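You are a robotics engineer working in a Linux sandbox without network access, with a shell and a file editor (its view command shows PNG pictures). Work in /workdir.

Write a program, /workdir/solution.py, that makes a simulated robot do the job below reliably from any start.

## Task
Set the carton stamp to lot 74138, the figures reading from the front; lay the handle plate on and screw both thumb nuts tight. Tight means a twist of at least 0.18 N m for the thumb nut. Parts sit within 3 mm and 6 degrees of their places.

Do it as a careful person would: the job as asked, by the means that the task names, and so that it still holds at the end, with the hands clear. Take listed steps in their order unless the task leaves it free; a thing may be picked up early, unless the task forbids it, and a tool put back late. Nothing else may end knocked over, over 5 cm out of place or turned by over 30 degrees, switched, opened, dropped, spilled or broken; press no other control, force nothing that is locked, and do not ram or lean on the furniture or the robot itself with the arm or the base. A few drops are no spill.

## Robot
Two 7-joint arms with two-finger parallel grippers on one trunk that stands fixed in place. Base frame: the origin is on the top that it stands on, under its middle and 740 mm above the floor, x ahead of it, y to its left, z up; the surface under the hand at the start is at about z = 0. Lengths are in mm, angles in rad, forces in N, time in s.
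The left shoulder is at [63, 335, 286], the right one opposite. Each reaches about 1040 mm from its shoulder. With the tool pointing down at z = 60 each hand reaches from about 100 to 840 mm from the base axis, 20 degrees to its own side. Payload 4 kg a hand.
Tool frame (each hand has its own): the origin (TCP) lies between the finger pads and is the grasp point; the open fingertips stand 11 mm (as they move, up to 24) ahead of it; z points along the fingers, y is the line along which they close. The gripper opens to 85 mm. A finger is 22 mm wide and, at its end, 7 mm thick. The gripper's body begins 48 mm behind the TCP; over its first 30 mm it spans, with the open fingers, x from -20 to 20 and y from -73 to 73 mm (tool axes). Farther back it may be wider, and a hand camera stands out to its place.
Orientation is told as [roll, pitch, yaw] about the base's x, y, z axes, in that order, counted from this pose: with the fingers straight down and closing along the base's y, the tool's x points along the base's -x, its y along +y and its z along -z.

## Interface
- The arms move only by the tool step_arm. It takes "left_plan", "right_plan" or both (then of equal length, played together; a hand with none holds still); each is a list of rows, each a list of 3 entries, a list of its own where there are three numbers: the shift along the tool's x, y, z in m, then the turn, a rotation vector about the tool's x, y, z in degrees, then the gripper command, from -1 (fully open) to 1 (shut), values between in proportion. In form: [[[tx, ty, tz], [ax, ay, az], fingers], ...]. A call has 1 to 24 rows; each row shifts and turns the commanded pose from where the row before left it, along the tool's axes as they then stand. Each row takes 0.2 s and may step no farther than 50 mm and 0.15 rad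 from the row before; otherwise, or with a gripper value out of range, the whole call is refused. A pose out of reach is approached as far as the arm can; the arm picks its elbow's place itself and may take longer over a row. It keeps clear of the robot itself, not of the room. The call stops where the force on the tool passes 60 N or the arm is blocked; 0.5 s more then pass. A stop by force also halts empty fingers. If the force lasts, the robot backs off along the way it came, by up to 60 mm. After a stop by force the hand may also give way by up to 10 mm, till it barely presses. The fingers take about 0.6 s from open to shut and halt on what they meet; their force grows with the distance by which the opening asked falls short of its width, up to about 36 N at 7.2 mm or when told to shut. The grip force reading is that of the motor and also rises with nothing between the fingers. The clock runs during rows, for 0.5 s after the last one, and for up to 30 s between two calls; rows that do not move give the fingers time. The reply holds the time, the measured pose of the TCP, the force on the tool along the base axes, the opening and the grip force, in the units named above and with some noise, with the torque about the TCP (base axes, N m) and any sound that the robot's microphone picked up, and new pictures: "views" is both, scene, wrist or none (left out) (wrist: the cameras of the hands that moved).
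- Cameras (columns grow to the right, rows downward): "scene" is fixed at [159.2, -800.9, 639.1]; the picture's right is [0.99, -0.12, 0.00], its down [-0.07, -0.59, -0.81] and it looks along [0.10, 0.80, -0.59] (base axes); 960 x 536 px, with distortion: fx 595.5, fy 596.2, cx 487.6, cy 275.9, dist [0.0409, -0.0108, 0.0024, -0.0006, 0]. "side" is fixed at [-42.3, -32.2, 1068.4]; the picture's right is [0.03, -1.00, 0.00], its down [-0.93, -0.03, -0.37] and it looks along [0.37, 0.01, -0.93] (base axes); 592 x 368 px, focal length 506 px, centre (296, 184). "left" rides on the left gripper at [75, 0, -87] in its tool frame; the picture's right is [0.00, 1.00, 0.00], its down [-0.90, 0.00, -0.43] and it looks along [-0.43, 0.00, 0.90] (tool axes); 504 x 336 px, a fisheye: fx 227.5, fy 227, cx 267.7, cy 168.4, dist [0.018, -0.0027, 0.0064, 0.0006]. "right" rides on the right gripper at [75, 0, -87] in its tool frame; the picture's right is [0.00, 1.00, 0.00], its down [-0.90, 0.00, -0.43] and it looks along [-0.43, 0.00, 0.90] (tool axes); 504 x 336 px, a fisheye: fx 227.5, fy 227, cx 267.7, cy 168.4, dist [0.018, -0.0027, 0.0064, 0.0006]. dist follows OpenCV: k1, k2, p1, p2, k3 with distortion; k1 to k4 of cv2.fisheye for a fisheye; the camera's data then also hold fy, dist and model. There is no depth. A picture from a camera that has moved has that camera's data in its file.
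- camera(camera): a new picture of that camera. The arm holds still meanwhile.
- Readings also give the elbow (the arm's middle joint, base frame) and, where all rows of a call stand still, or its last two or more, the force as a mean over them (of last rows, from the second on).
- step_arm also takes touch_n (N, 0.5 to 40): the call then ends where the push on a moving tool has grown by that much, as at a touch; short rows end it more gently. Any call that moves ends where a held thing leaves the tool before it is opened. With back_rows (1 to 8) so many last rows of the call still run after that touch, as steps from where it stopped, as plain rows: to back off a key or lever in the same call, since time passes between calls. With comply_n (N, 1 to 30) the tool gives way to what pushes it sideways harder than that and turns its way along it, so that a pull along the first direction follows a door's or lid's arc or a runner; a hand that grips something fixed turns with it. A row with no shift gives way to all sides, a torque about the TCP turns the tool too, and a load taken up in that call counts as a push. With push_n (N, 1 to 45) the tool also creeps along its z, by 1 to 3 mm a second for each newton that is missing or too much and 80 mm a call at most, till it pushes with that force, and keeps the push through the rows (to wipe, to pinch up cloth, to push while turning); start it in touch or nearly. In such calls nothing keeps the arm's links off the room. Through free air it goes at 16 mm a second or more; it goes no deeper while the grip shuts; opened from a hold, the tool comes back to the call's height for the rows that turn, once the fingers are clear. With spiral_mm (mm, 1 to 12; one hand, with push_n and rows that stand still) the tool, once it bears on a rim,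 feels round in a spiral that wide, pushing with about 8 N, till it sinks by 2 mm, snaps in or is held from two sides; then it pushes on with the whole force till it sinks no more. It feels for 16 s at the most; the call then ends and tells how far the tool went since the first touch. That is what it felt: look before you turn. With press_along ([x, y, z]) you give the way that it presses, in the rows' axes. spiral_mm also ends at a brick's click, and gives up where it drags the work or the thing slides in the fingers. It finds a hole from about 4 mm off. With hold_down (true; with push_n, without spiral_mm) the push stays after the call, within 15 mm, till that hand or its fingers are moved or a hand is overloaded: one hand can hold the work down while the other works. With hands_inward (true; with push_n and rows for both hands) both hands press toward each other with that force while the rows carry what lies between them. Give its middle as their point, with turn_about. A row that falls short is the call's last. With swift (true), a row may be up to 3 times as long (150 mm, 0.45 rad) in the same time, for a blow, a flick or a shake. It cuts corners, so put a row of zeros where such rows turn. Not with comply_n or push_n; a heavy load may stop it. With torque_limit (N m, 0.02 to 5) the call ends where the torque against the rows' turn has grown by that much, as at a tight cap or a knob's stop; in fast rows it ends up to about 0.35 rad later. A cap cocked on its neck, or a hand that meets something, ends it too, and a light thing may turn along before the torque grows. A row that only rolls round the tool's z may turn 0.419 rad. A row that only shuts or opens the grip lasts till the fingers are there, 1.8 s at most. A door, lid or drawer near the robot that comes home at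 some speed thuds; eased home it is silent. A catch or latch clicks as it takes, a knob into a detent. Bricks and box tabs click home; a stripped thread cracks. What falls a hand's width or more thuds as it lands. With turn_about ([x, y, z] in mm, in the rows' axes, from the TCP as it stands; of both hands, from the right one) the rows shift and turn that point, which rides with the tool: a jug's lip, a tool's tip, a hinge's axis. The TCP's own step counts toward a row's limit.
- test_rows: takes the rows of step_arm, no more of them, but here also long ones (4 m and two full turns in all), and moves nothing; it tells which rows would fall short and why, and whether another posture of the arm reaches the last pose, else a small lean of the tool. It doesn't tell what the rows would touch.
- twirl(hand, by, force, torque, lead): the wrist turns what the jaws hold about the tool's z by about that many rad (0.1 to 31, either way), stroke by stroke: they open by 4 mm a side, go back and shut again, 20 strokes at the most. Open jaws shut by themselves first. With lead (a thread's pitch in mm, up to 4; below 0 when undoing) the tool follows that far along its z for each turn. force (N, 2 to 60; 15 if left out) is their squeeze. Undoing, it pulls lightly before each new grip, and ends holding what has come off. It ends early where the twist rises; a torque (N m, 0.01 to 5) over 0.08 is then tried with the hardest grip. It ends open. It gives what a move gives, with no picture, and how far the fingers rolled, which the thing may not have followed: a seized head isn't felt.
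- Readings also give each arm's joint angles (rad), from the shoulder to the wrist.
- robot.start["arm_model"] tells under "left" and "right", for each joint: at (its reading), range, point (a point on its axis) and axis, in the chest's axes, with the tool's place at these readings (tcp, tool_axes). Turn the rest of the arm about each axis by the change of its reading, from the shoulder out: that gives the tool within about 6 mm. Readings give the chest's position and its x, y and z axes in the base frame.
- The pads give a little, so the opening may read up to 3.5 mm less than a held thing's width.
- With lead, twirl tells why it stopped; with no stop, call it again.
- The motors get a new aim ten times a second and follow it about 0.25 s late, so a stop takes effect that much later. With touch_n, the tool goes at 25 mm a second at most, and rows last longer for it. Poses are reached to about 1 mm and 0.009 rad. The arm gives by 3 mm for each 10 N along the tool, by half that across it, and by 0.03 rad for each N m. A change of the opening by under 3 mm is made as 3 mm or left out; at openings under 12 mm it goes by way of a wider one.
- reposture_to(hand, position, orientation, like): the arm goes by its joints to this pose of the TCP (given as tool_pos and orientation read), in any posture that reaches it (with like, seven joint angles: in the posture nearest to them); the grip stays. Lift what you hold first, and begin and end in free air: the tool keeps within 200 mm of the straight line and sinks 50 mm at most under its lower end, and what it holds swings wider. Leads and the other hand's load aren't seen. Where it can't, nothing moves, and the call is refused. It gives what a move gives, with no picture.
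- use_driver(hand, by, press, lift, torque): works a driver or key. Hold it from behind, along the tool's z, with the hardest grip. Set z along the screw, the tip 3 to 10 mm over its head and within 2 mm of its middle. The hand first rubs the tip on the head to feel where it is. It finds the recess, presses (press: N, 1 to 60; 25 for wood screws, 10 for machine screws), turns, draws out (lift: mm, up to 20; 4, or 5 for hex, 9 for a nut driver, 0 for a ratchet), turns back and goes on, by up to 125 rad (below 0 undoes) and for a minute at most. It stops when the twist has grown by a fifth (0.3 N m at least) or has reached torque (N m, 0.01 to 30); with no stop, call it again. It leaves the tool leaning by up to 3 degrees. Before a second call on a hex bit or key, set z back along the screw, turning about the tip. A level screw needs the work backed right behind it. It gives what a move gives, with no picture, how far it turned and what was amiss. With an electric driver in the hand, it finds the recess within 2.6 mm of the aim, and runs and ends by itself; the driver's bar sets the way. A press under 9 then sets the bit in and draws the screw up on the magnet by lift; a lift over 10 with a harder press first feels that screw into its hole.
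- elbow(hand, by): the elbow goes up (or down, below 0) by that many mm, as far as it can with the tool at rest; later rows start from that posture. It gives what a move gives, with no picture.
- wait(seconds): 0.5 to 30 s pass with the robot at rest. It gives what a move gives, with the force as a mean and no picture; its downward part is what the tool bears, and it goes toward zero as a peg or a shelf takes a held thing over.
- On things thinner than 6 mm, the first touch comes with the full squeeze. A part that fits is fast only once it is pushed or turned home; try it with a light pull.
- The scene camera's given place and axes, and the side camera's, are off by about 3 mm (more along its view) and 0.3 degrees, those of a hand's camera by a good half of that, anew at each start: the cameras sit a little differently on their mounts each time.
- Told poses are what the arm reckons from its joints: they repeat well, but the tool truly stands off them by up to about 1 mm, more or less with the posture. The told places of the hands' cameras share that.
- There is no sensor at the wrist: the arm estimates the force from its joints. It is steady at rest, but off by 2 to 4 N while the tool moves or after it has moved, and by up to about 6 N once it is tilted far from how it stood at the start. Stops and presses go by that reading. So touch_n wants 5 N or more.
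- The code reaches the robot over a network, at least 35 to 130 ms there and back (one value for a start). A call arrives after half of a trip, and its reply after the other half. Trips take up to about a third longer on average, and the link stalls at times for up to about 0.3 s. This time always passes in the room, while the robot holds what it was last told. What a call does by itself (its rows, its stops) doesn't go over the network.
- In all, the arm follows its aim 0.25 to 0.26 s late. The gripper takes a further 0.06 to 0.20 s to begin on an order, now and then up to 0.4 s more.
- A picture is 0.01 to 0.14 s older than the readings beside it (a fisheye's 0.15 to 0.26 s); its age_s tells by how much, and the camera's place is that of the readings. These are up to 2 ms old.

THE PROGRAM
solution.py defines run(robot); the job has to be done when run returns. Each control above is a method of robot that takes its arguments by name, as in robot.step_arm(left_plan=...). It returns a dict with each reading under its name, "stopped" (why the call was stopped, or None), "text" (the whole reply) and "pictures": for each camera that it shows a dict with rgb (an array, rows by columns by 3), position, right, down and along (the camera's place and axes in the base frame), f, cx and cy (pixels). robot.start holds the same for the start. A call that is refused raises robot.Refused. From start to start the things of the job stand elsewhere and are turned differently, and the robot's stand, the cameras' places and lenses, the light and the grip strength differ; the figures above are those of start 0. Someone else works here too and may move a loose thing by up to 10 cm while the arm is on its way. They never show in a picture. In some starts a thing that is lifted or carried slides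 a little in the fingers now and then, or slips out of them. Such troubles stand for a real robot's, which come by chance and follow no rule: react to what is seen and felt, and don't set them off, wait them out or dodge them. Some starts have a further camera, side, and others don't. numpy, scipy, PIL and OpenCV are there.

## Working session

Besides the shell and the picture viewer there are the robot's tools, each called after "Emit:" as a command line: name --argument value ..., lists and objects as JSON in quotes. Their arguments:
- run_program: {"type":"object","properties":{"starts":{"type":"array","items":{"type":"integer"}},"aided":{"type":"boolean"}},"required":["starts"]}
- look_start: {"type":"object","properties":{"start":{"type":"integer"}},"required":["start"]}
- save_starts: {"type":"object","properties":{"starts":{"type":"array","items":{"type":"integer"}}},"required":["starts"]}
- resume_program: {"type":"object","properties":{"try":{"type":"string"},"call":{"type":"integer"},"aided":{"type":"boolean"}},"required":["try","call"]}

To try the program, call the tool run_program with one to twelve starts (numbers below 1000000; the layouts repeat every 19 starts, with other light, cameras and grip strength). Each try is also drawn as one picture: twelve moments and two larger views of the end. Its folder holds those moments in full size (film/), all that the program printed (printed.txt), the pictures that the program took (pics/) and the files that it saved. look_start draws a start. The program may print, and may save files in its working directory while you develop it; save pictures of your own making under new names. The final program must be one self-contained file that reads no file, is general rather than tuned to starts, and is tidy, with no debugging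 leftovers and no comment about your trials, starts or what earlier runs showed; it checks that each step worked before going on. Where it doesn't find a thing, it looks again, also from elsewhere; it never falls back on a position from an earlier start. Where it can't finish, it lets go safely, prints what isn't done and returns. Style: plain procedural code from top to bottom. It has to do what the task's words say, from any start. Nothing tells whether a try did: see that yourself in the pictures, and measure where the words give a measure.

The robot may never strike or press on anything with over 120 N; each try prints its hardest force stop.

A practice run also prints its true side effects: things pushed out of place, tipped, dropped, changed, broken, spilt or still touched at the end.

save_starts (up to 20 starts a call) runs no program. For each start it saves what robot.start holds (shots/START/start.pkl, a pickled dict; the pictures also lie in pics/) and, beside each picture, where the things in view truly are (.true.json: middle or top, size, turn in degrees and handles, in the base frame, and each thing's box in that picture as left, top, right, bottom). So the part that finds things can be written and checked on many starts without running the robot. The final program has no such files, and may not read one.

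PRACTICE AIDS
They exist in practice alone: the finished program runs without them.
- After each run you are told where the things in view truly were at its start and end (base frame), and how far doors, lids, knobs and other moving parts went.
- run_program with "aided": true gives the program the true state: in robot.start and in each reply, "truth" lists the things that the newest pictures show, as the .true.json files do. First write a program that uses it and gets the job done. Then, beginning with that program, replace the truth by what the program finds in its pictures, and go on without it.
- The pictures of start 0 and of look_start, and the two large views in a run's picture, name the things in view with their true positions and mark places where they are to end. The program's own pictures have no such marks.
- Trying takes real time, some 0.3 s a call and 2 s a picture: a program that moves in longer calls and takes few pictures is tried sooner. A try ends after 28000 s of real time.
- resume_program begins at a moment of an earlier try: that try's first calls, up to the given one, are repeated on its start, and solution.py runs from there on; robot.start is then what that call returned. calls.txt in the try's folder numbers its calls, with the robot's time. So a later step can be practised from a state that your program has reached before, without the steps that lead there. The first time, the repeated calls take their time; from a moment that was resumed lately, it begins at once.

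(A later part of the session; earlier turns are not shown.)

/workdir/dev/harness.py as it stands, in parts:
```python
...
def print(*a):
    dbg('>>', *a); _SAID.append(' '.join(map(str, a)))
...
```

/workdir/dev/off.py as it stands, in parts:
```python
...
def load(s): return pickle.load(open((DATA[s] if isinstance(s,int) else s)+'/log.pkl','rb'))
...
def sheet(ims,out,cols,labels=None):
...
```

Emit:
run_program --starts '[11,8,17]' --aided true

```text
start 11: the program crashed; ended at 407 s after 303 calls; force stops 0; side effects: none; picture: runs/009_start11/film.png
truly, at the start (base frame, mm): figure seven type middle [318.0, 310.0, 31.0], turned -90.0 degrees; figure four type middle [318.0, 260.0, 31.0], turned -90.0 degrees; figure one type middle [248.0, 360.0, 31.0], turned -90.0 degrees; figure three type middle [248.0, 260.0, 31.0], turned -90.0 degrees; figure eight type middle [248.0, 210.0, 31.0], turned -90.0 degrees; handle plate middle [345.0, -217.0, 23.0], turned -1.0 degrees; thumb nut middle [272.0, -318.0, 16.0], turned 55.0 degrees; thumb nut middle [374.0, -156.0, 9.0], turned -44.0 degrees; type holder middle [298.0, 30.0, 41.0], turned -90.0 degrees; stamp leaflet middle [551.0, 111.0, 133.0], turned -91.0 degrees; setting cradle middle [298.0, 30.0, 12.0], turned -90.0 degrees; figure zero type middle [318.0, 360.0, 31.0], turned -90.0 degrees; figure two type middle [318.0, 210.0, 31.0], turned -90.0 degrees; figure five type middle [248.0, 310.0, 31.0], turned -90.0 degrees; type rack middle [283.0, 285.0, 11.0], turned -90.0 degrees; stamp parts board middle [288.0, -225.0, 9.0], turned -90.0 degrees
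truly, at the end (base frame, mm): figure seven type middle [298.0, 72.0, 27.0], turned -90.0 degrees; figure four type middle [297.0, 51.0, 27.0], turned -90.0 degrees; figure one type middle [297.0, 29.0, 27.0], turned -90.0 degrees; figure three type middle [297.0, 8.0, 27.0], turned -90.0 degrees; figure eight type middle [298.0, -12.0, 27.0], turned -90.0 degrees; handle plate middle [297.0, 29.0, 78.0], turned 90.0 degrees; thumb nut middle [264.0, -46.0, 36.0], turned -4.0 degrees; thumb nut middle [374.0, -156.0, 9.0], turned -44.0 degrees; stamp parts board middle [288.0, -225.0, 9.0], turned -90.0 degrees; type holder middle [297.0, 30.0, 41.0], turned -90.0 degrees; setting cradle middle [298.0, 30.0, 12.0], turned -90.0 degrees; stamp leaflet middle [551.0, 111.0, 133.0], turned -91.0 degrees; figure two type middle [318.0, 210.0, 31.0], turned -90.0 degrees
real 716 cpu 77 | 
Traceback (most recent call last):
  File "solution.py", line 1681, in run
    try: _run(_W(robot))
         ~~~~^^^^^^^^^^^
  File "solution.py", line 1640, in run
    screw_nut(thing, side)
    ~~~~~~~~~^^^^^^^^^^^^^
  File "solution.py", line 1614, in screw_nut
    hand, goal = bring(thing, lambda thing: world["holder"] @ pose(about(Z, np.arange(24) * np.pi / 12), (side * STUD_SPAN, 0, STUD_TOP - HOLDER_TOP + 9.5)))
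                 ~~~~~^^^^^^^^^^^^^^^^^^^^^^^^^^^^^^^^^^^^^^^^^^^^^^^^^^^^^^^^^^^^^^^^^^^^^^^^^^^^^^^^^^^^^^^^^^^^^^^^^^^^^^^^^^^^^^^^^^^^^^^^^^^^^^^^^^^^^^^
  File "solution.py", line 1558, in bring
    stand_anew(thing)
    ~~~~~~~~~~^^^^^^^
  File "solution.py", line 1570, in stand_anew
    take(thing, choice)
    ~~~~^^^^^^^^^^^^^^^
  File "solution.py", line 1473, in take
    raise Trouble(f"the {kind} is no longer where it was")
<run_path>.Trouble: the nut is no longer where it was

start 8: the program crashed; ended at 583 s after 323 calls; force stops 0; side effects: none; picture: runs/009_start8/film.png
truly, at the start (base frame, mm): figure seven type middle [369.0, 213.0, 31.0], turned -88.0 degrees; figure four type middle [371.0, 163.0, 31.0], turned -88.0 degrees; figure one type middle [293.0, 336.0, 10.0], turned 85.0 degrees; figure three type middle [301.0, 161.0, 31.0], turned -88.0 degrees; figure eight type middle [302.0, 111.0, 31.0], turned -88.0 degrees; handle plate middle [287.0, -409.0, 40.0], turned 162.0 degrees; thumb nut middle [328.0, -279.0, 16.0], turned 88.0 degrees; thumb nut middle [420.0, -272.0, 16.0], turned 71.0 degrees; stamp leaflet middle [616.0, -97.0, 133.0], turned -94.0 degrees; figure zero type middle [368.0, 263.0, 31.0], turned -88.0 degrees; type holder middle [348.0, -70.0, 41.0], turned -90.0 degrees; setting cradle middle [348.0, -70.0, 12.0], turned -90.0 degrees; figure five type middle [299.0, 211.0, 31.0], turned -88.0 degrees; figure two type middle [372.0, 113.0, 31.0], turned -88.0 degrees; type rack middle [335.0, 187.0, 11.0], turned -88.0 degrees; stamp parts board middle [332.0, -346.0, 9.0], turned -105.0 degrees
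truly, at the end (base frame, mm): figure seven type middle [348.0, -28.0, 27.0], turned -90.0 degrees; figure four type middle [348.0, -49.0, 27.0], turned -90.0 degrees; figure one type middle [348.0, -70.0, 27.0], turned -90.0 degrees; figure three type middle [348.0, -91.0, 27.0], turned -90.0 degrees; figure eight type middle [348.0, -112.0, 27.0], turned -90.0 degrees; handle plate middle [348.0, -71.0, 78.0], turned -90.0 degrees; thumb nut middle [328.0, -279.0, 16.0], turned 88.0 degrees; thumb nut middle [347.0, -150.0, 62.0], turned 179.0 degrees; type holder middle [348.0, -70.0, 41.0], turned -90.0 degrees; setting cradle middle [348.0, -70.0, 12.0], turned -90.0 degrees; stamp parts board middle [332.0, -346.0, 9.0], turned -105.0 degrees; stamp leaflet middle [616.0, -97.0, 133.0], turned -94.0 degrees; figure two type middle [372.0, 113.0, 31.0], turned -89.0 degrees; type rack middle [335.0, 187.0, 11.0], turned -88.0 degrees; figure five type middle [299.0, 211.0, 31.0], turned -89.0 degrees; figure zero type middle [368.0, 262.0, 31.0], turned -89.0 degrees
real 983 cpu 75 | 
Traceback (most recent call last):
  File "solution.py", line 1681, in run
    try: _run(_W(robot))
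         ~~~~^^^^^^^^^^^
  File "solution.py", line 1640, in run
    screw_nut(thing, side)
    ~~~~~~~~~^^^^^^^^^^^^^
  File "solution.py", line 1614, in screw_nut
    hand, goal = bring(thing, lambda thing: world["holder"] @ pose(about(Z, np.arange(24) * np.pi / 12), (side * STUD_SPAN, 0, STUD_TOP - HOLDER_TOP + 9.5)))
                 ~~~~~^^^^^^^^^^^^^^^^^^^^^^^^^^^^^^^^^^^^^^^^^^^^^^^^^^^^^^^^^^^^^^^^^^^^^^^^^^^^^^^^^^^^^^^^^^^^^^^^^^^^^^^^^^^^^^^^^^^^^^^^^^^^^^^^^^^^^^^
  File "solution.py", line 1558, in bring
    stand_anew(thing)
    ~~~~~~~~~~^^^^^^^
  File "solution.py", line 1567, in stand_anew
    raise Trouble(f"no hand can take the {thing['kind']} where it lies")
<run_path>.Trouble: no hand can take the nut where it lies

start 17: the program crashed; ended at 215 s after 151 calls; force stops 0; side effects: stamp type is still touched; picture: runs/009_start17/film.png
truly, at the start (base frame, mm): figure seven type middle [373.0, 320.0, 31.0], turned -95.0 degrees; figure four type middle [443.0, 275.0, 10.0], turned 147.0 degrees; figure one type middle [308.0, 376.0, 31.0], turned -95.0 degrees; figure three type middle [299.0, 276.0, 31.0], turned -95.0 degrees; figure eight type middle [294.0, 227.0, 31.0], turned -95.0 degrees; handle plate middle [392.0, -307.0, 50.0], turned -91.0 degrees; thumb nut middle [348.0, -168.0, 16.0], turned -95.0 degrees; thumb nut middle [414.0, -163.0, 16.0], turned 162.0 degrees; type holder middle [348.0, 30.0, 41.0], turned -90.0 degrees; setting cradle middle [348.0, 30.0, 12.0], turned -90.0 degrees; stamp leaflet middle [573.0, 137.0, 133.0], turned -86.0 degrees; figure zero type middle [377.0, 369.0, 31.0], turned -95.0 degrees; figure two type middle [364.0, 220.0, 31.0], turned -95.0 degrees; figure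 five type middle [303.0, 326.0, 31.0], turned -95.0 degrees; stamp parts board middle [341.0, -261.0, 9.0], turned -93.0 degrees; type rack middle [336.0, 298.0, 11.0], turned -95.0 degrees
truly, at the end (base frame, mm): figure seven type middle [372.0, 320.0, 31.0], turned -95.0 degrees; figure four type middle [443.0, 275.0, 10.0], turned 147.0 degrees; figure one type middle [348.0, 31.0, 27.0], turned -90.0 degrees; figure three type middle [348.0, -11.0, 26.0], turned 91.0 degrees; figure eight type middle [348.0, -13.0, 65.0], turned -90.0 degrees; handle plate middle [392.0, -307.0, 50.0], turned -91.0 degrees; thumb nut middle [316.0, -209.0, 16.0], turned -93.0 degrees; thumb nut middle [414.0, -163.0, 16.0], turned 162.0 degrees; type holder middle [348.0, 31.0, 41.0], turned -90.0 degrees; setting cradle middle [348.0, 30.0, 12.0], turned -90.0 degrees; figure two type middle [363.0, 220.0, 31.0], turned -95.0 degrees; stamp leaflet middle [573.0, 137.0, 133.0], turned -86.0 degrees; stamp parts board middle [341.0, -261.0, 9.0], turned -93.0 degrees; type rack middle [335.0, 298.0, 11.0], turned -95.0 degrees; figure five type middle [303.0, 326.0, 31.0], turned -95.0 degrees; figure zero type middle [377.0, 370.0, 31.0], turned -95.0 degrees
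real 405 cpu 66 | 
Traceback (most recent call last):
  File "solution.py", line 1681, in run
    try: _run(_W(robot))
         ~~~~^^^^^^^^^^^
  File "solution.py", line 1635, in run
    set_type(wanted[0])
    ~~~~~~~~^^^^^^^^^^^
  File "solution.py", line 1581, in set_type
    move(hand, [shift(0, 0, 6) @ tool], 15)
    ~~~~^^^^^^^^^^^^^^^^^^^^^^^^^^^^^^^^^^^
  File "solution.py", line 357, in move
    raise Trouble(f"the {hand} hand did not get where it was sent ({stopped})")
<run_path>.Trouble: the left hand did not get where it was sent (None)
```

```bash
cd /workdir && grep -v "^   \[" runs/009_start11/debug.txt | tr -s ' ' | cut -c1-170 | grep -v "^ agree" | head -120
```

```text
cradle [297.48 30.05 -1.21] -89.9 [0.64 0.68] [1.32 0.55]
board [ 288.03 -226.01 -1.27] -89.8 [0.67 0.72] [1.39 0.85 0.7 0.68]
rack [282.74 284.92 -0.81] -90.0 [0.57 0.36] [0.92 0.72 0.69 0.72]
leaflet [455.4 112.78 0.36] -90.9 [0.53 0.44] [0.97 0.34 0.39 0.37 0.76 0.74]
stock plate 0 [ 345.3 -215.58 23.99] 90 None [0.72 0.38 0.65 3. ]
stock nut 0 [ 272.6 -318.55 15.48] 0 None [0.95 1.12 0.65 3. ]
stock nut 1 [ 367.87 -161.23 19.18] 114 None [0.98 1.01 0.7 3. ]
figure 7 [0.92 0.69 1.17]
stock type 0 [318.6 310.12 30.59] 0 7 [0.75 0.51 0.67 3. ]
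figure 5 [0.87 0.79 1.11]
stock type 1 [248.28 311.1 30.66] 4 5 [0.71 0.52 0.75 3. ]
figure 4 [0.9 0.6 1.3]
stock type 2 [318.59 260.27 30.58] 0 4 [0.73 0.46 0.65 3. ]
figure 3 [0.94 0.82 1.2 ]
stock type 3 [248.83 260.19 30.59] 0 3 [0.71 0.46 0.79 3. ]
figure 0 [0.96 0.83 0.58]
stock type 4 [318.48 360.48 30.57] 0 0 [0.83 0.33 0.64 3. ]
figure 2 [0.94 0.78 1.11]
stock type 5 [318.77 210.35 30.58] 0 2 [0.74 0.37 0.49 3. ]
figure 8 [0.88 0.77 0.28]
stock type 6 [248.83 210.39 30.58] 0 8 [0.73 0.34 0.53 3. ]
figure 1 [0.88 0.65 1.01]
stock type 7 [248.79 359.96 30.56] 0 1 [0.76 0.34 0.46 3. ]
direct left 1.0579446479365031 45.7
 in hand type [ 0.5 -0.01 1.2 ] [ 0. 0.85 -0. ] 0.41
 in hand type [ 0.26 -0.02 -0.39] [ 0. 0.32 -0. ] 0.53
 holder [298.57 29.97 27.95] -90.01 0.75
 in hand type [ 0.37 -0.03 -0.72] [ 0.01 -0.15 -0. ] 0.6
 holder [298.62 30.45 27.93] -90.13 0.72
 want [298.77 71.87 79.47]
 DEPTH stopped in row 7 (left hand): the force on the tool changed by as much as was asked; the commanded pose now lies on the row's line, as far along as the tool got [ 
 DEPTH2 [ 0.93 -0.57 -19.77]
 seated True [-0.1 -0.28 -0.1 ]
direct left 1.0093271639751966 45.7
 in hand type [1.33 0. 0.36] [-0. 4.5 0. ] 0.47
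 in hand type [ 0.73 -0.02 0.91] [ 0. 0.2 -0.01] 0.59
 holder [299.35 29.88 28.25] -90.1 0.77
 in hand type [-3.59 0. 3.82] [-0. -3.54 -0. ] 0.61
 holder [299.33 29.97 28.13] -90.03 0.73
 want [299.36 53.24 84.41]
 DEPTH None [ 0.24 -0.54 -9.01]
 seated True [-0.97 0.72 0.17]
direct right 2.2158845569614805 45.7
 in hand type [ 0.19 0. -0.13] [-0. -0.76 0. ] 0.65
 in hand type [-0.83 0.01 3.83] [-0. 1.26 0. ] 0.62
 holder [298.24 30.97 28.2 ] -90.06 0.85
 in hand type [ 0.15 -0.01 -0.5 ] [ 0. 0.1 -0. ] 0.61
 holder [298.4 30.98 28. ] -90.02 0.84
 want [298.39 9.11 82.53]
 DEPTH None [-0.59 0.09 -9.23]
 seated True [-0.28 -1.56 1.33]
direct right 0.3766534015269912 45.7
 in hand type [-0.55 -0.02 2.53] [ 0. 7.22 -0. ] 0.72
 in hand type [-1.03 -0.02 -0.12] [ 0. -6.84 0. ] 0.55
 holder [298.22 30.88 27.93] -90.07 0.72
 in hand type [ 0.56 0. -0.73] [0. 0.31 0. ] 0.58
 holder [298.43 30.85 28.02] -89.98 0.79
 want [298.42 -12.59 81.01]
 DEPTH None [-0.02 0.29 -9.31]
 seated True [-1.7 -6.27 16.31]
staging right 0.09271687047545092 45.7 25.7 [160. 100. 19.4] 0.0 [15. 15.]
 in hand type [-1.12 0. 1.15] [ 0. 0.28 -0. ] 0.61
 in hand type [-0.47 -0.02 0.63] [ 0.01 0.03 -0.01] 0.59
figure 1 [0.94 0.68 1.18]
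direct right 0.4597385487085901 45.7
 in hand type [-0.26 -0. -0.19] [ 0. -0.18 -0. ] 0.65
 in hand type [-0.49 0.01 0.69] [-0. 1.04 0. ] 0.64
 holder [298.21 30.71 28.2 ] -90.0 0.84
 in hand type [-2.62 -0.01 2.62] [-0. -2.02 0. ] 0.62
 holder [298.2 30.47 27.99] -90.02 0.85
 want [298.2 27.82 82.52]
 DEPTH stopped in row 7 (right hand): the force on the tool changed by as much as was asked; the commanded pose now lies on the row's line, as far along as the tool got [
 DEPTH2 [ -1.5 2.18 -24.12]
 seated False [-5.88 0.04 16.3 ]
staging right 1.6289744338332717 52.0 32.0 [ 460. -180. 32.] 1.2074182697257333e-06 [30. 60.]
 in hand plate [-0.25 -0.03 0.27] [ 0.24 -0.56 -0.35] 0.58
 in hand plate [-0.06 -0.03 0.33] [-0.02 -3.98 -0.1 ] 0.6
direct right 0.42604266093512155 52.0
 in hand plate [ 0.06 0.01 -1. ] [-0.31 0.2 0.17] 0.58
 in hand plate [-0.15 0. 0.11] [ 0.04 0.41 -0.03] 0.47
 in hand plate [ 0.29 0. -0.07] [ 0.04 -0.51 0.02] 0.54
 in hand plate [ 0.08 -0. 0. ] [-0.04 -0.13 -0.04] 0.57
 DEPTH stopped in row 5 (right hand): the force on the tool changed by as much as was asked; the commanded pose now lies on the row's line, as far along as the tool got [
 in hand plate [ 0.35 -0. -0.46] [-0.08 -0.99 0.04] 0.58
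 plate [301.77 25.89 83.65] 9.724502169774858
direct left 2.2834535529294997 47.8
 in hand nut [-1.68 -0.01 2.38] [-1.14 0.2 -0. ] 0.62
 in hand nut [-0.02 0.01 -0.02] [0.73 0.08 0. ] 0.68
 DEPTH stopped in row 20 (left hand): the force on the tool changed by as much as was asked; the commanded pose now lies on the row's line, as far along as the tool got [
 in hand nut [ 0.36 0.01 -0.31] [-0.71 -0.92 -0. ] 0.55
TWIRL s: [0.679, 0.644, -0.483, 1.775, 0.387, 0.826, -0.393]
left_elbow: [258.1, 177.9, 624.2]
right_tool_pos: [444.2, -328.2, 858.5]
right_orientation: [-1.279, 0.302, 1.662]
right_contact_force: [1.9, 1.8, 0.1]
right_mean force: [1.89, 1.85, 0.05]
right_ft_torque: [0.05, -0.09, -0.26]
right_finger_gap: 85.1
right_grasp_force: 0.2
right_joint angles: [-0.003, -0.25, 0.0, 0.901, -0.005, 1.199, -1.253]
right_elbow: [-44.0, -335.1, 694.0]
chest position: [0.2, -0.0, 285.7]
chest axes: [[1.0, 0.0, 0.0], [0.0, 1.0, 0.0], [0.0, 0.0, 1.0]]
fingers rolled: 5.411
strokes: 2
stopped: the grip shut on nothing
TWIRL , 0.644, -0.483, 1.775, 0.387, 0.826, -0.393]
left_elbow: [258.1, 177.9, 624.2]
right_tool_pos: [444.2, -328.2, 858.5]
right_orientation: [-1.279, 0.302, 1.662]
right_contact_force: [1.9, 1.8, 0.1]
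right_mean force: [1.88, 1.84, 0.05]
right_ft_torque: [0.05, -0.09, -0.25]
right_finger_gap: 85.1
right_grasp_force: 0.1
right_joint angles: [-0.003, -0.25, 0.0, 0.901, -0.005, 1.199, -1.253]
right_elbow: [-44.0, -335.1, 694.0]
chest position: [0.2, -0.0, 285.7]
chest axes: [[1.0, 0.0, 0.0], [0.0, 1.0, 0.0], [0.0, 0.0, 1.0]]
fingers rolled: 0.0
```

```bash
cd /workdir && grep -A400 "  plate \[" runs/009_start8/debug.txt | tr -s ' ' | cut -c1-420 | grep -v " wait " | grep -v "^left\|^right\|^chest" | head -60
```

```text
 plate [348.05 -70.14 77.99] 0.31911838079785804
direct right 0.5760772797557682 47.8
 [297] t=389.9 step_arm r p=[419.3, -271.7, 86.1] o=[0.002, -0.004, -2.97] gap=48.4 F=[-0.1, -0.2, -0.9]
 agree nut [ 419.56 -271.73 15.54] [0.54 1.1 ]
 [300] t=392.2 step_arm r p=[419.4, -271.0, 76.9] o=[0.004, -0.004, -2.969] gap=48.4 F=[-0.5, -0.4, 0.6]
 [301] t=394.5 step_arm r {'touch_n': 10} p=[420.1, -271.3, 36.6] o=[0.004, -0.004, -2.969] gap=48.4 F=[-0.6, -0.4, 0.6]
 [302] t=395.5 step_arm r p=[419.9, -271.3, 37.1] o=[0.004, -0.002, -2.969] gap=26.8 F=[-0.2, -0.4, 0.0]
 [303] t=396.7 step_arm r p=[419.1, -271.6, 87.2] o=[0.004, -0.002, -2.969] gap=26.8 F=[-0.1, 0.0, -0.8]
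 in hand nut [-0.26 -0. 0.26] [-0.14 -0.26 -0. ] 0.73
 [307] t=399.8 step_arm r p=[347.9, -149.6, 130.3] o=[-0.005, 0.004, -2.882] gap=26.8 F=[0.4, -0.9, -0.9]
 in hand nut [-0.36 0.01 0.81] [-0.12 0.34 0.02] 0.68
 [310] t=406.4 step_arm r {'touch_n': 6} p=[347.9, -150.0, 90.0] o=[-0.003, 0.006, -2.882] gap=26.4 F=[-0.2, 0.5, 1.2] stopped in row 23 (right hand): the force on the tool changed by as much as was asked; the commanded pose now lies on the row's line, as far along as the tool got
 DEPTH stopped in row 23 (right hand): the force on the tool changed by as much as was asked; the commanded pose now lies on the row's line, as far along as the tool got [-0.69 0.53 -9.76]
 in hand nut [ 0.12 0. -0.02] [ 0.12 0.15 -0. ] 0.77
 [313] t=455.9 twirl r {'by': 12, 'torque': 0.25, 'lead': 1.0} p=[347.7, -149.8, 87.8] o=[-0.002, -0.019, 0.825] gap=40.0 F=[0.3, -0.5, -0.5] fingers rolled: 12.008 strokes: 5
TWIRL p_force: 0.1
fingers rolled: 12.008
strokes: 5
 [316] t=517.6 twirl r {'by': 12, 'torque': 0.25, 'lead': 1.0} p=[347.4, -150.5, 86.9] o=[-0.012, -0.009, 1.391] gap=38.9 F=[0.4, 0.1, -1.2] fingers rolled: 12.008 strokes: 5
TWIRL _force: 0.0
fingers rolled: 12.008
strokes: 5
 [319] t=579.6 twirl r {'by': 12, 'torque': 0.25, 'lead': 1.0} p=[347.7, -151.3, 84.4] o=[-0.014, -0.002, 1.951] gap=38.9 F=[-0.4, -0.5, -0.4] fingers rolled: 12.008 strokes: 6
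TWIRL rce: 0.0
fingers rolled: 12.008
strokes: 6
 [322] t=581.7 step_arm r p=[347.2, -150.6, 84.8] o=[-0.014, -0.002, 1.951] gap=42.0 F=[0.2, -0.6, -0.7]
 [323] t=582.9 step_arm r p=[347.6, -151.4, 135.2] o=[-0.016, -0.004, 1.951] gap=42.0 F=[1.4, 0.0, -1.5]
```

```bash
cd /workdir && cat > ins.sh <<'E'
#!/bin/sh
# insertion-related lines of a run
grep -A${3:-6} -B${4:-0} "$2" runs/$1/debug.txt | grep -v " wait " | sed 's/the commanded pose now lies on the row.s line, as far along as the tool got//; s/the force on the tool changed by as much as was asked/TOUCH/; s/step_arm //' | tr -s ' ' | cut -c1-${5:-330}
E
chmod +x ins.sh; ./ins.sh 009_start11 "want" 4; ./ins.sh 009_start8 "DEPTH" 0 1 200 | grep -v "^--"; grep "figure\|stock type" runs/009_start17/debug.txt; ls runs/009_start11/film
```

```text
 want [298.77 71.87 79.47]
 [88] t=146.5 l {'touch_n': 6} p=[299.9, 71.5, 79.3] o=[-0.004, -0.017, -1.578] gap=26.1 F=[0.2, -0.4, -0.8] stopped in row 7 (left hand): TOUCH; 
 DEPTH stopped in row 7 (left hand): TOUCH; [ 1.13 -0.37 -0.17]
 [89] t=150.3 l {'push_n': 8, 'spiral_mm': 3} p=[299.7, 71.3, 59.7] o=[0.003, -0.014, -1.569] gap=26.1 F=[-1.2, 1.5, 1.8] the left tool went since the first touch: [-0.1, 0.1, -19.6] stopped in row 2 (left hand): it sank and bears again, or is held from two sides; the commanded pose is now the measured one
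 DEPTH2 [ 0.93 -0.57 -19.77]
--
 want [299.36 53.24 84.41]
 [111] t=171.1 l {'touch_n': 6} p=[299.6, 52.7, 75.4] o=[-0.002, -0.021, -1.572] gap=26.1 F=[-0.8, -0.3, -1.1]
 DEPTH None [ 0.24 -0.54 -9.01]
 [112] t=172.1 l p=[299.5, 52.8, 75.2] o=[0.0, -0.017, -1.571] gap=39.9 F=[-0.2, 0.8, 0.5]
 [113] t=173.4 l p=[299.9, 53.6, 125.3] o=[0.0, -0.017, -1.573] gap=39.9 F=[-0.3, 0.7, 0.2]
--
 want [298.39 9.11 82.53]
 [135] t=200.9 r {'touch_n': 6} p=[297.8, 9.2, 73.3] o=[-0.002, -0.012, 1.573] gap=26.1 F=[0.0, -0.1, -0.1]
 DEPTH None [-0.59 0.09 -9.23]
 [136] t=201.8 r p=[297.8, 9.1, 73.2] o=[-0.002, -0.012, 1.573] gap=39.9 F=[0.0, -0.5, -0.1]
 [137] t=202.9 r p=[298.5, 8.8, 123.5] o=[-0.002, -0.012, 1.573] gap=39.9 F=[-0.9, -0.4, -0.2]
--
 want [298.42 -12.59 81.01]
 [157] t=224.2 r {'touch_n': 6} p=[298.4, -12.3, 71.7] o=[0.002, -0.016, 1.571] gap=26.1 F=[-0.2, 1.1, 0.9]
 DEPTH None [-0.02 0.29 -9.31]
 [158] t=225.2 r p=[298.4, -12.3, 71.6] o=[0.002, -0.016, 1.571] gap=39.6 F=[-0.4, 0.9, 1.0]
 [159] t=226.3 r p=[298.1, -12.9, 122.0] o=[0.002, -0.018, 1.569] gap=39.6 F=[-1.1, -0.5, 0.4]
--
 want [298.2 27.82 82.52]
 [205] t=269.9 r {'touch_n': 6} p=[298.5, 27.8, 79.0] o=[0.002, 0.019, 1.573] gap=26.1 F=[-0.6, 0.0, 0.4] stopped in row 7 (right hand): TOUCH; 
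 DEPTH stopped in row 7 (right hand): TOUCH; [ 0.3 -0.02 -3.52]
 [206] t=276.4 r {'push_n': 8, 'spiral_mm': 3} p=[296.7, 30.0, 58.4] o=[-0.004, 0.008, 1.571] gap=26.1 F=[-0.3, -1.0, 0.7] the right tool went since the first touch: [-1.8, 2.1, -20.7] stopped in row 2 (right hand): it sank and bears again, or is held from two sides; the commanded pose is now the measured one
 DEPTH2 [ -1.5 2.18 -24.12]
 [89] t=147.5 r {'touch_n': 6} p=[348.8, -45.3, 78.1] o=[0.002, -0.031, -1.57] gap=25.9 F=[-0.7, -0.5, 0.8] stopped in row 7 (right hand): TOUCH; 
 DEPTH stopped in row 7 (right hand): TOUCH; [ 0.87 0.59 -1.23]
 [90] t=151.3 r {'push_n': 8, 'spiral_mm': 3} p=[347.8, -47.1, 57.6] o=[0.016, -0.033, -1.573] gap=25.9 F=[0.2, -1.0, 2.0] the right tool went since the first touch: [-1.1, -2.3, -20.2] stopped in row
 DEPTH2 [ -0.13 -1.21 -21.73]
 [112] t=174.5 r {'touch_n': 6} p=[347.4, -90.5, 70.6] o=[-0.002, -0.009, -1.569] gap=25.9 F=[0.4, -0.3, 0.1]
 DEPTH None [-0.04 0.24 -9.2 ]
 [134] t=199.4 r {'touch_n': 6} p=[347.4, -27.4, 71.7] o=[-0.002, -0.014, -1.569] gap=25.9 F=[0.3, 0.6, 1.1]
 DEPTH None [-0.18 0.26 -8.41]
 [156] t=221.9 r {'touch_n': 6} p=[347.8, -112.8, 80.1] o=[0.002, -0.042, -1.57] gap=25.9 F=[0.3, -0.8, 0.5] stopped in row 4 (right hand): TOUCH; 
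 DEPTH stopped in row 4 (right hand): TOUCH; [0.2 0.76 2.44]
 [157] t=231.1 r {'push_n': 8, 'spiral_mm': 3} p=[348.0, -112.5, 59.5] o=[0.009, -0.019, -1.571] gap=25.9 F=[0.4, -0.5, 1.0] the right tool went since the first touch: [0.0, 0.6, -20.5] stopped in row
 DEPTH2 [ 0.4 1.06 -18.16]
 [232] t=318.4 r {'touch_n': 6} p=[347.2, -71.5, 71.5] o=[-0.003, -0.029, 1.576] gap=25.9 F=[0.8, -1.2, 1.3]
 DEPTH None [-0.66 0.16 -8.28]
 [283] t=375.8 r {'touch_n': 6} p=[346.9, -70.1, 105.5] o=[0.003, 0.01, -3.136] gap=31.6 F=[0.8, -1.3, 2.9]
 DEPTH None [ -0.03 0.37 -24.07]
 [310] t=406.4 r {'touch_n': 6} p=[347.9, -150.0, 90.0] o=[-0.003, 0.006, -2.882] gap=26.4 F=[-0.2, 0.5, 1.2] stopped in row 23 (right hand): TOUCH; 
 DEPTH stopped in row 23 (right hand): TOUCH; [-0.69 0.53 -9.76]
figure 5 [0.94 0.83 1.18]
stock type 0 [302.48 326.59  30.62] 0 5 [0.75 0.39 0.67 3.  ]
figure 1 [0.93 0.67 1.33]
stock type 1 [307.08 376.37  30.65] 0 1 [0.77 0.34 0.58 3.  ]
figure 0 [0.96 0.81 1.24]
stock type 2 [376.8  369.8   30.61] 0 0 [0.69 0.4  0.55 3.  ]
figure 8 [0.73 0.65 0.56]
stock type 3 [299.57 275.1   27.4 ] 0 8 [0.76 0.33 0.65 3.  ]
figure 8 [0.92 0.8  0.57]
stock type 4 [292.99 226.86  30.6 ] 0 8 [0.76 0.32 0.62 3.  ]
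figure 7 [0.93 0.69 1.18]
stock type 5 [372.06 320.13  30.61] 0 7 [0.64 0.39 0.55 3.  ]
figure 2 [0.95 0.79 1.01]
stock type 6 [362.89 220.42  30.61] 0 2 [0.67 0.35 0.55 3.  ]
figure 0 [0. 0. 0.]
stock type 7 [442.12 275.11   9.66] 90 None [0.54 0.48 0.35 3.  ]
00_0s.png
01_18s.png
02_74s.png
03_90s.png
04_109s.png
05_130s.png
06_166s.png
07_195s.png
08_231s.png
09_276s.png
10_348s.png
11_407s.png
```

View /workdir/runs/009_start11/film.png

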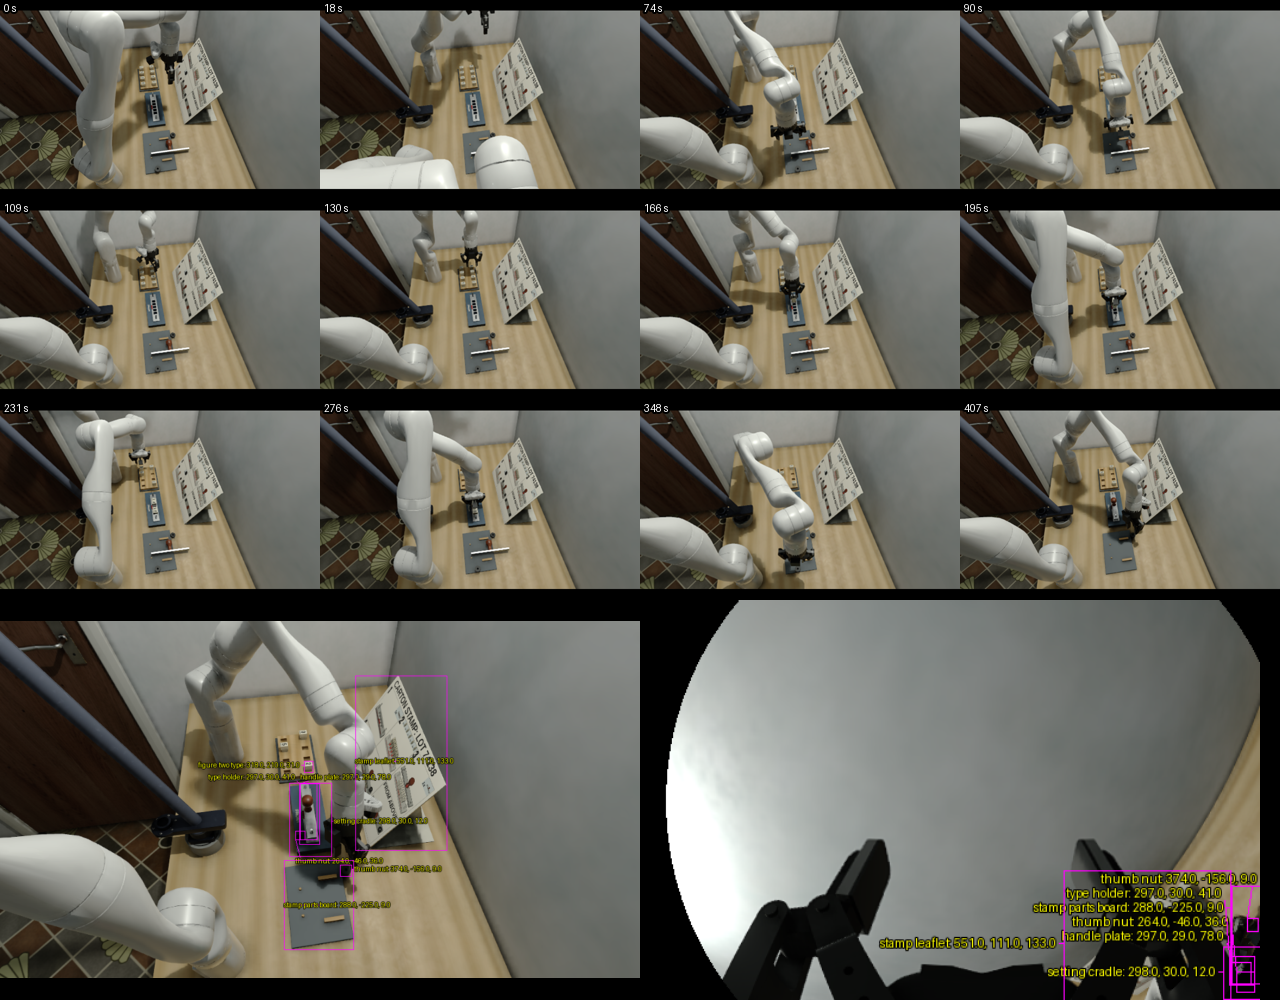

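```bash
cd /workdir && ./ins.sh 009_start11 "DEPTH" 1 1 200 | tail -9; ./ins.sh 009_start11 "twirl" 0 0 250; cat > /tmp/t7.py <<'E'
import sys; sys.path.insert(0,'dev')
from off import *
L=load(sys.argv[1]); 
if len(sys.argv)==2:
    print(*[f"{i}:{e['call']}:{e['tag'][:9]}" for i,e in enumerate(L['log'])])
else:
    I=list(map(int,sys.argv[2].split(','))); z=sys.argv[3] if len(sys.argv)>3 else 'c'
    ims=[L['log'][i]['view']['rgb'] for i in I]
    if z=='c': ims=[cv2.resize(255*(im[110:270,170:370]/255.)**.7,None,fx=2,fy=2,interpolation=cv2.INTER_CUBIC) for im in ims]
    sheet(ims,'v1.png',4 if z=='c' else 3,I)
E
python3 /tmp/t7.py runs/009_start11
```

```text
 [206] t=276.4 r {'push_n': 8, 'spiral_mm': 3} p=[296.7, 30.0, 58.4] o=[-0.004, 0.008, 1.571] gap=26.1 F=[-0.3, -1.0, 0.7] the right tool went since the first touch: [-1.8, 2.1, -20.7] stopped in row 
 DEPTH2 [ -1.5 2.18 -24.12]
 [207] t=277.3 r p=[296.7, 29.9, 58.3] o=[-0.004, 0.008, 1.571] gap=39.9 F=[-0.3, -0.8, 0.0]
--
 [257] t=329.4 r {'touch_n': 6} p=[298.4, 31.1, 126.3] o=[-0.007, -0.003, -3.141] gap=31.7 F=[-0.1, -1.8, 1.7] stopped in row 5 (right hand): TOUCH; 
 DEPTH stopped in row 5 (right hand): TOUCH; [ 0.35 0.72 -1.55]
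--
 [286] t=365.7 l {'touch_n': 6} p=[298.6, -48.4, 96.8] o=[-0.012, 0.0, -1.831] gap=26.1 F=[0.0, 1.1, 2.2] stopped in row 20 (left hand): TOUCH; 
 DEPTH stopped in row 20 (left hand): TOUCH; [-0.19 -0.58 -4.23]
 [289] t=391.3 twirl l {'by': 12, 'torque': 0.25, 'lead': 1.0} p=[301.5, -48.3, 101.9] o=[0.0, -0.007, 2.185] gap=0.0 F=[1.0, 0.8, 0.3] fingers rolled: 5.411 strokes: 2 stopped: the grip shut on nothing
--
 [292] t=394.5 twirl l {'by': 12, 'torque': 0.25, 'lead': 1.0} p=[301.5, -48.3, 101.9] o=[0.0, -0.007, 2.185] gap=0.0 F=[1.0, 0.8, 0.3] fingers rolled: 0.0 strokes: 0 stopped: the jaws are shut, and hold nothing
--
 [295] t=397.7 twirl l {'by': 12, 'torque': 0.25, 'lead': 1.0} p=[301.5, -48.3, 101.9] o=[0.0, -0.007, 2.185] gap=0.0 F=[1.0, 0.9, 0.3] fingers rolled: 0.0 strokes: 0 stopped: the jaws are shut, and hold nothing
0:6:overview 1:10:overview 2:14:overview 3:18:overview 4:22:overview 5:27:overview 6:31:overview 7:36:look_at 8:41:look_at 9:45:look_at 10:49:look_at 11:53:look_at 12:57:look_at 13:61:look_at 14:66:look_at 15:70:look_at 16:74:take 17:80:look_in_h 18:84:look_in_h 19:87:look_in_h 20:93:set_type 21:97:take 22:103:look_in_h 23:107:look_in_h 24:110:look_in_h 25:115:set_type 26:121:take 27:127:look_in_h 28:131:look_in_h 29:134:look_in_h 30:139:set_type 31:143:take 32:149:look_in_h 33:153:look_in_h 34:156:look_in_h 35:161:set_type 36:165:take 37:171:look_in_h 38:175:look_in_h 39:183:look_at 40:187:look_at 41:191:take 42:197:look_in_h 43:201:look_in_h 44:204:look_in_h 45:210:set_type 46:214:take 47:220:look_in_h 48:224:look_in_h 49:232:look_at 50:236:look_at 51:240:take 52:246:look_in_h 53:250:look_in_h 54:253:look_in_h 55:256:look_in_h 56:259:look_in_h 57:265:look_at 58:269:look_at 59:275:take 60:281:look_in_h 61:285:look_in_h 62:288:look_in_h 63:291:screw_nut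 64:294:screw_nut 65:297:screw_nut 66:303:take
```

```bash
cd /workdir && python3 /tmp/t7.py runs/009_start11 17,19,20,24,34,35,44,45,55,56,61,62
```

```text
(no output)
```

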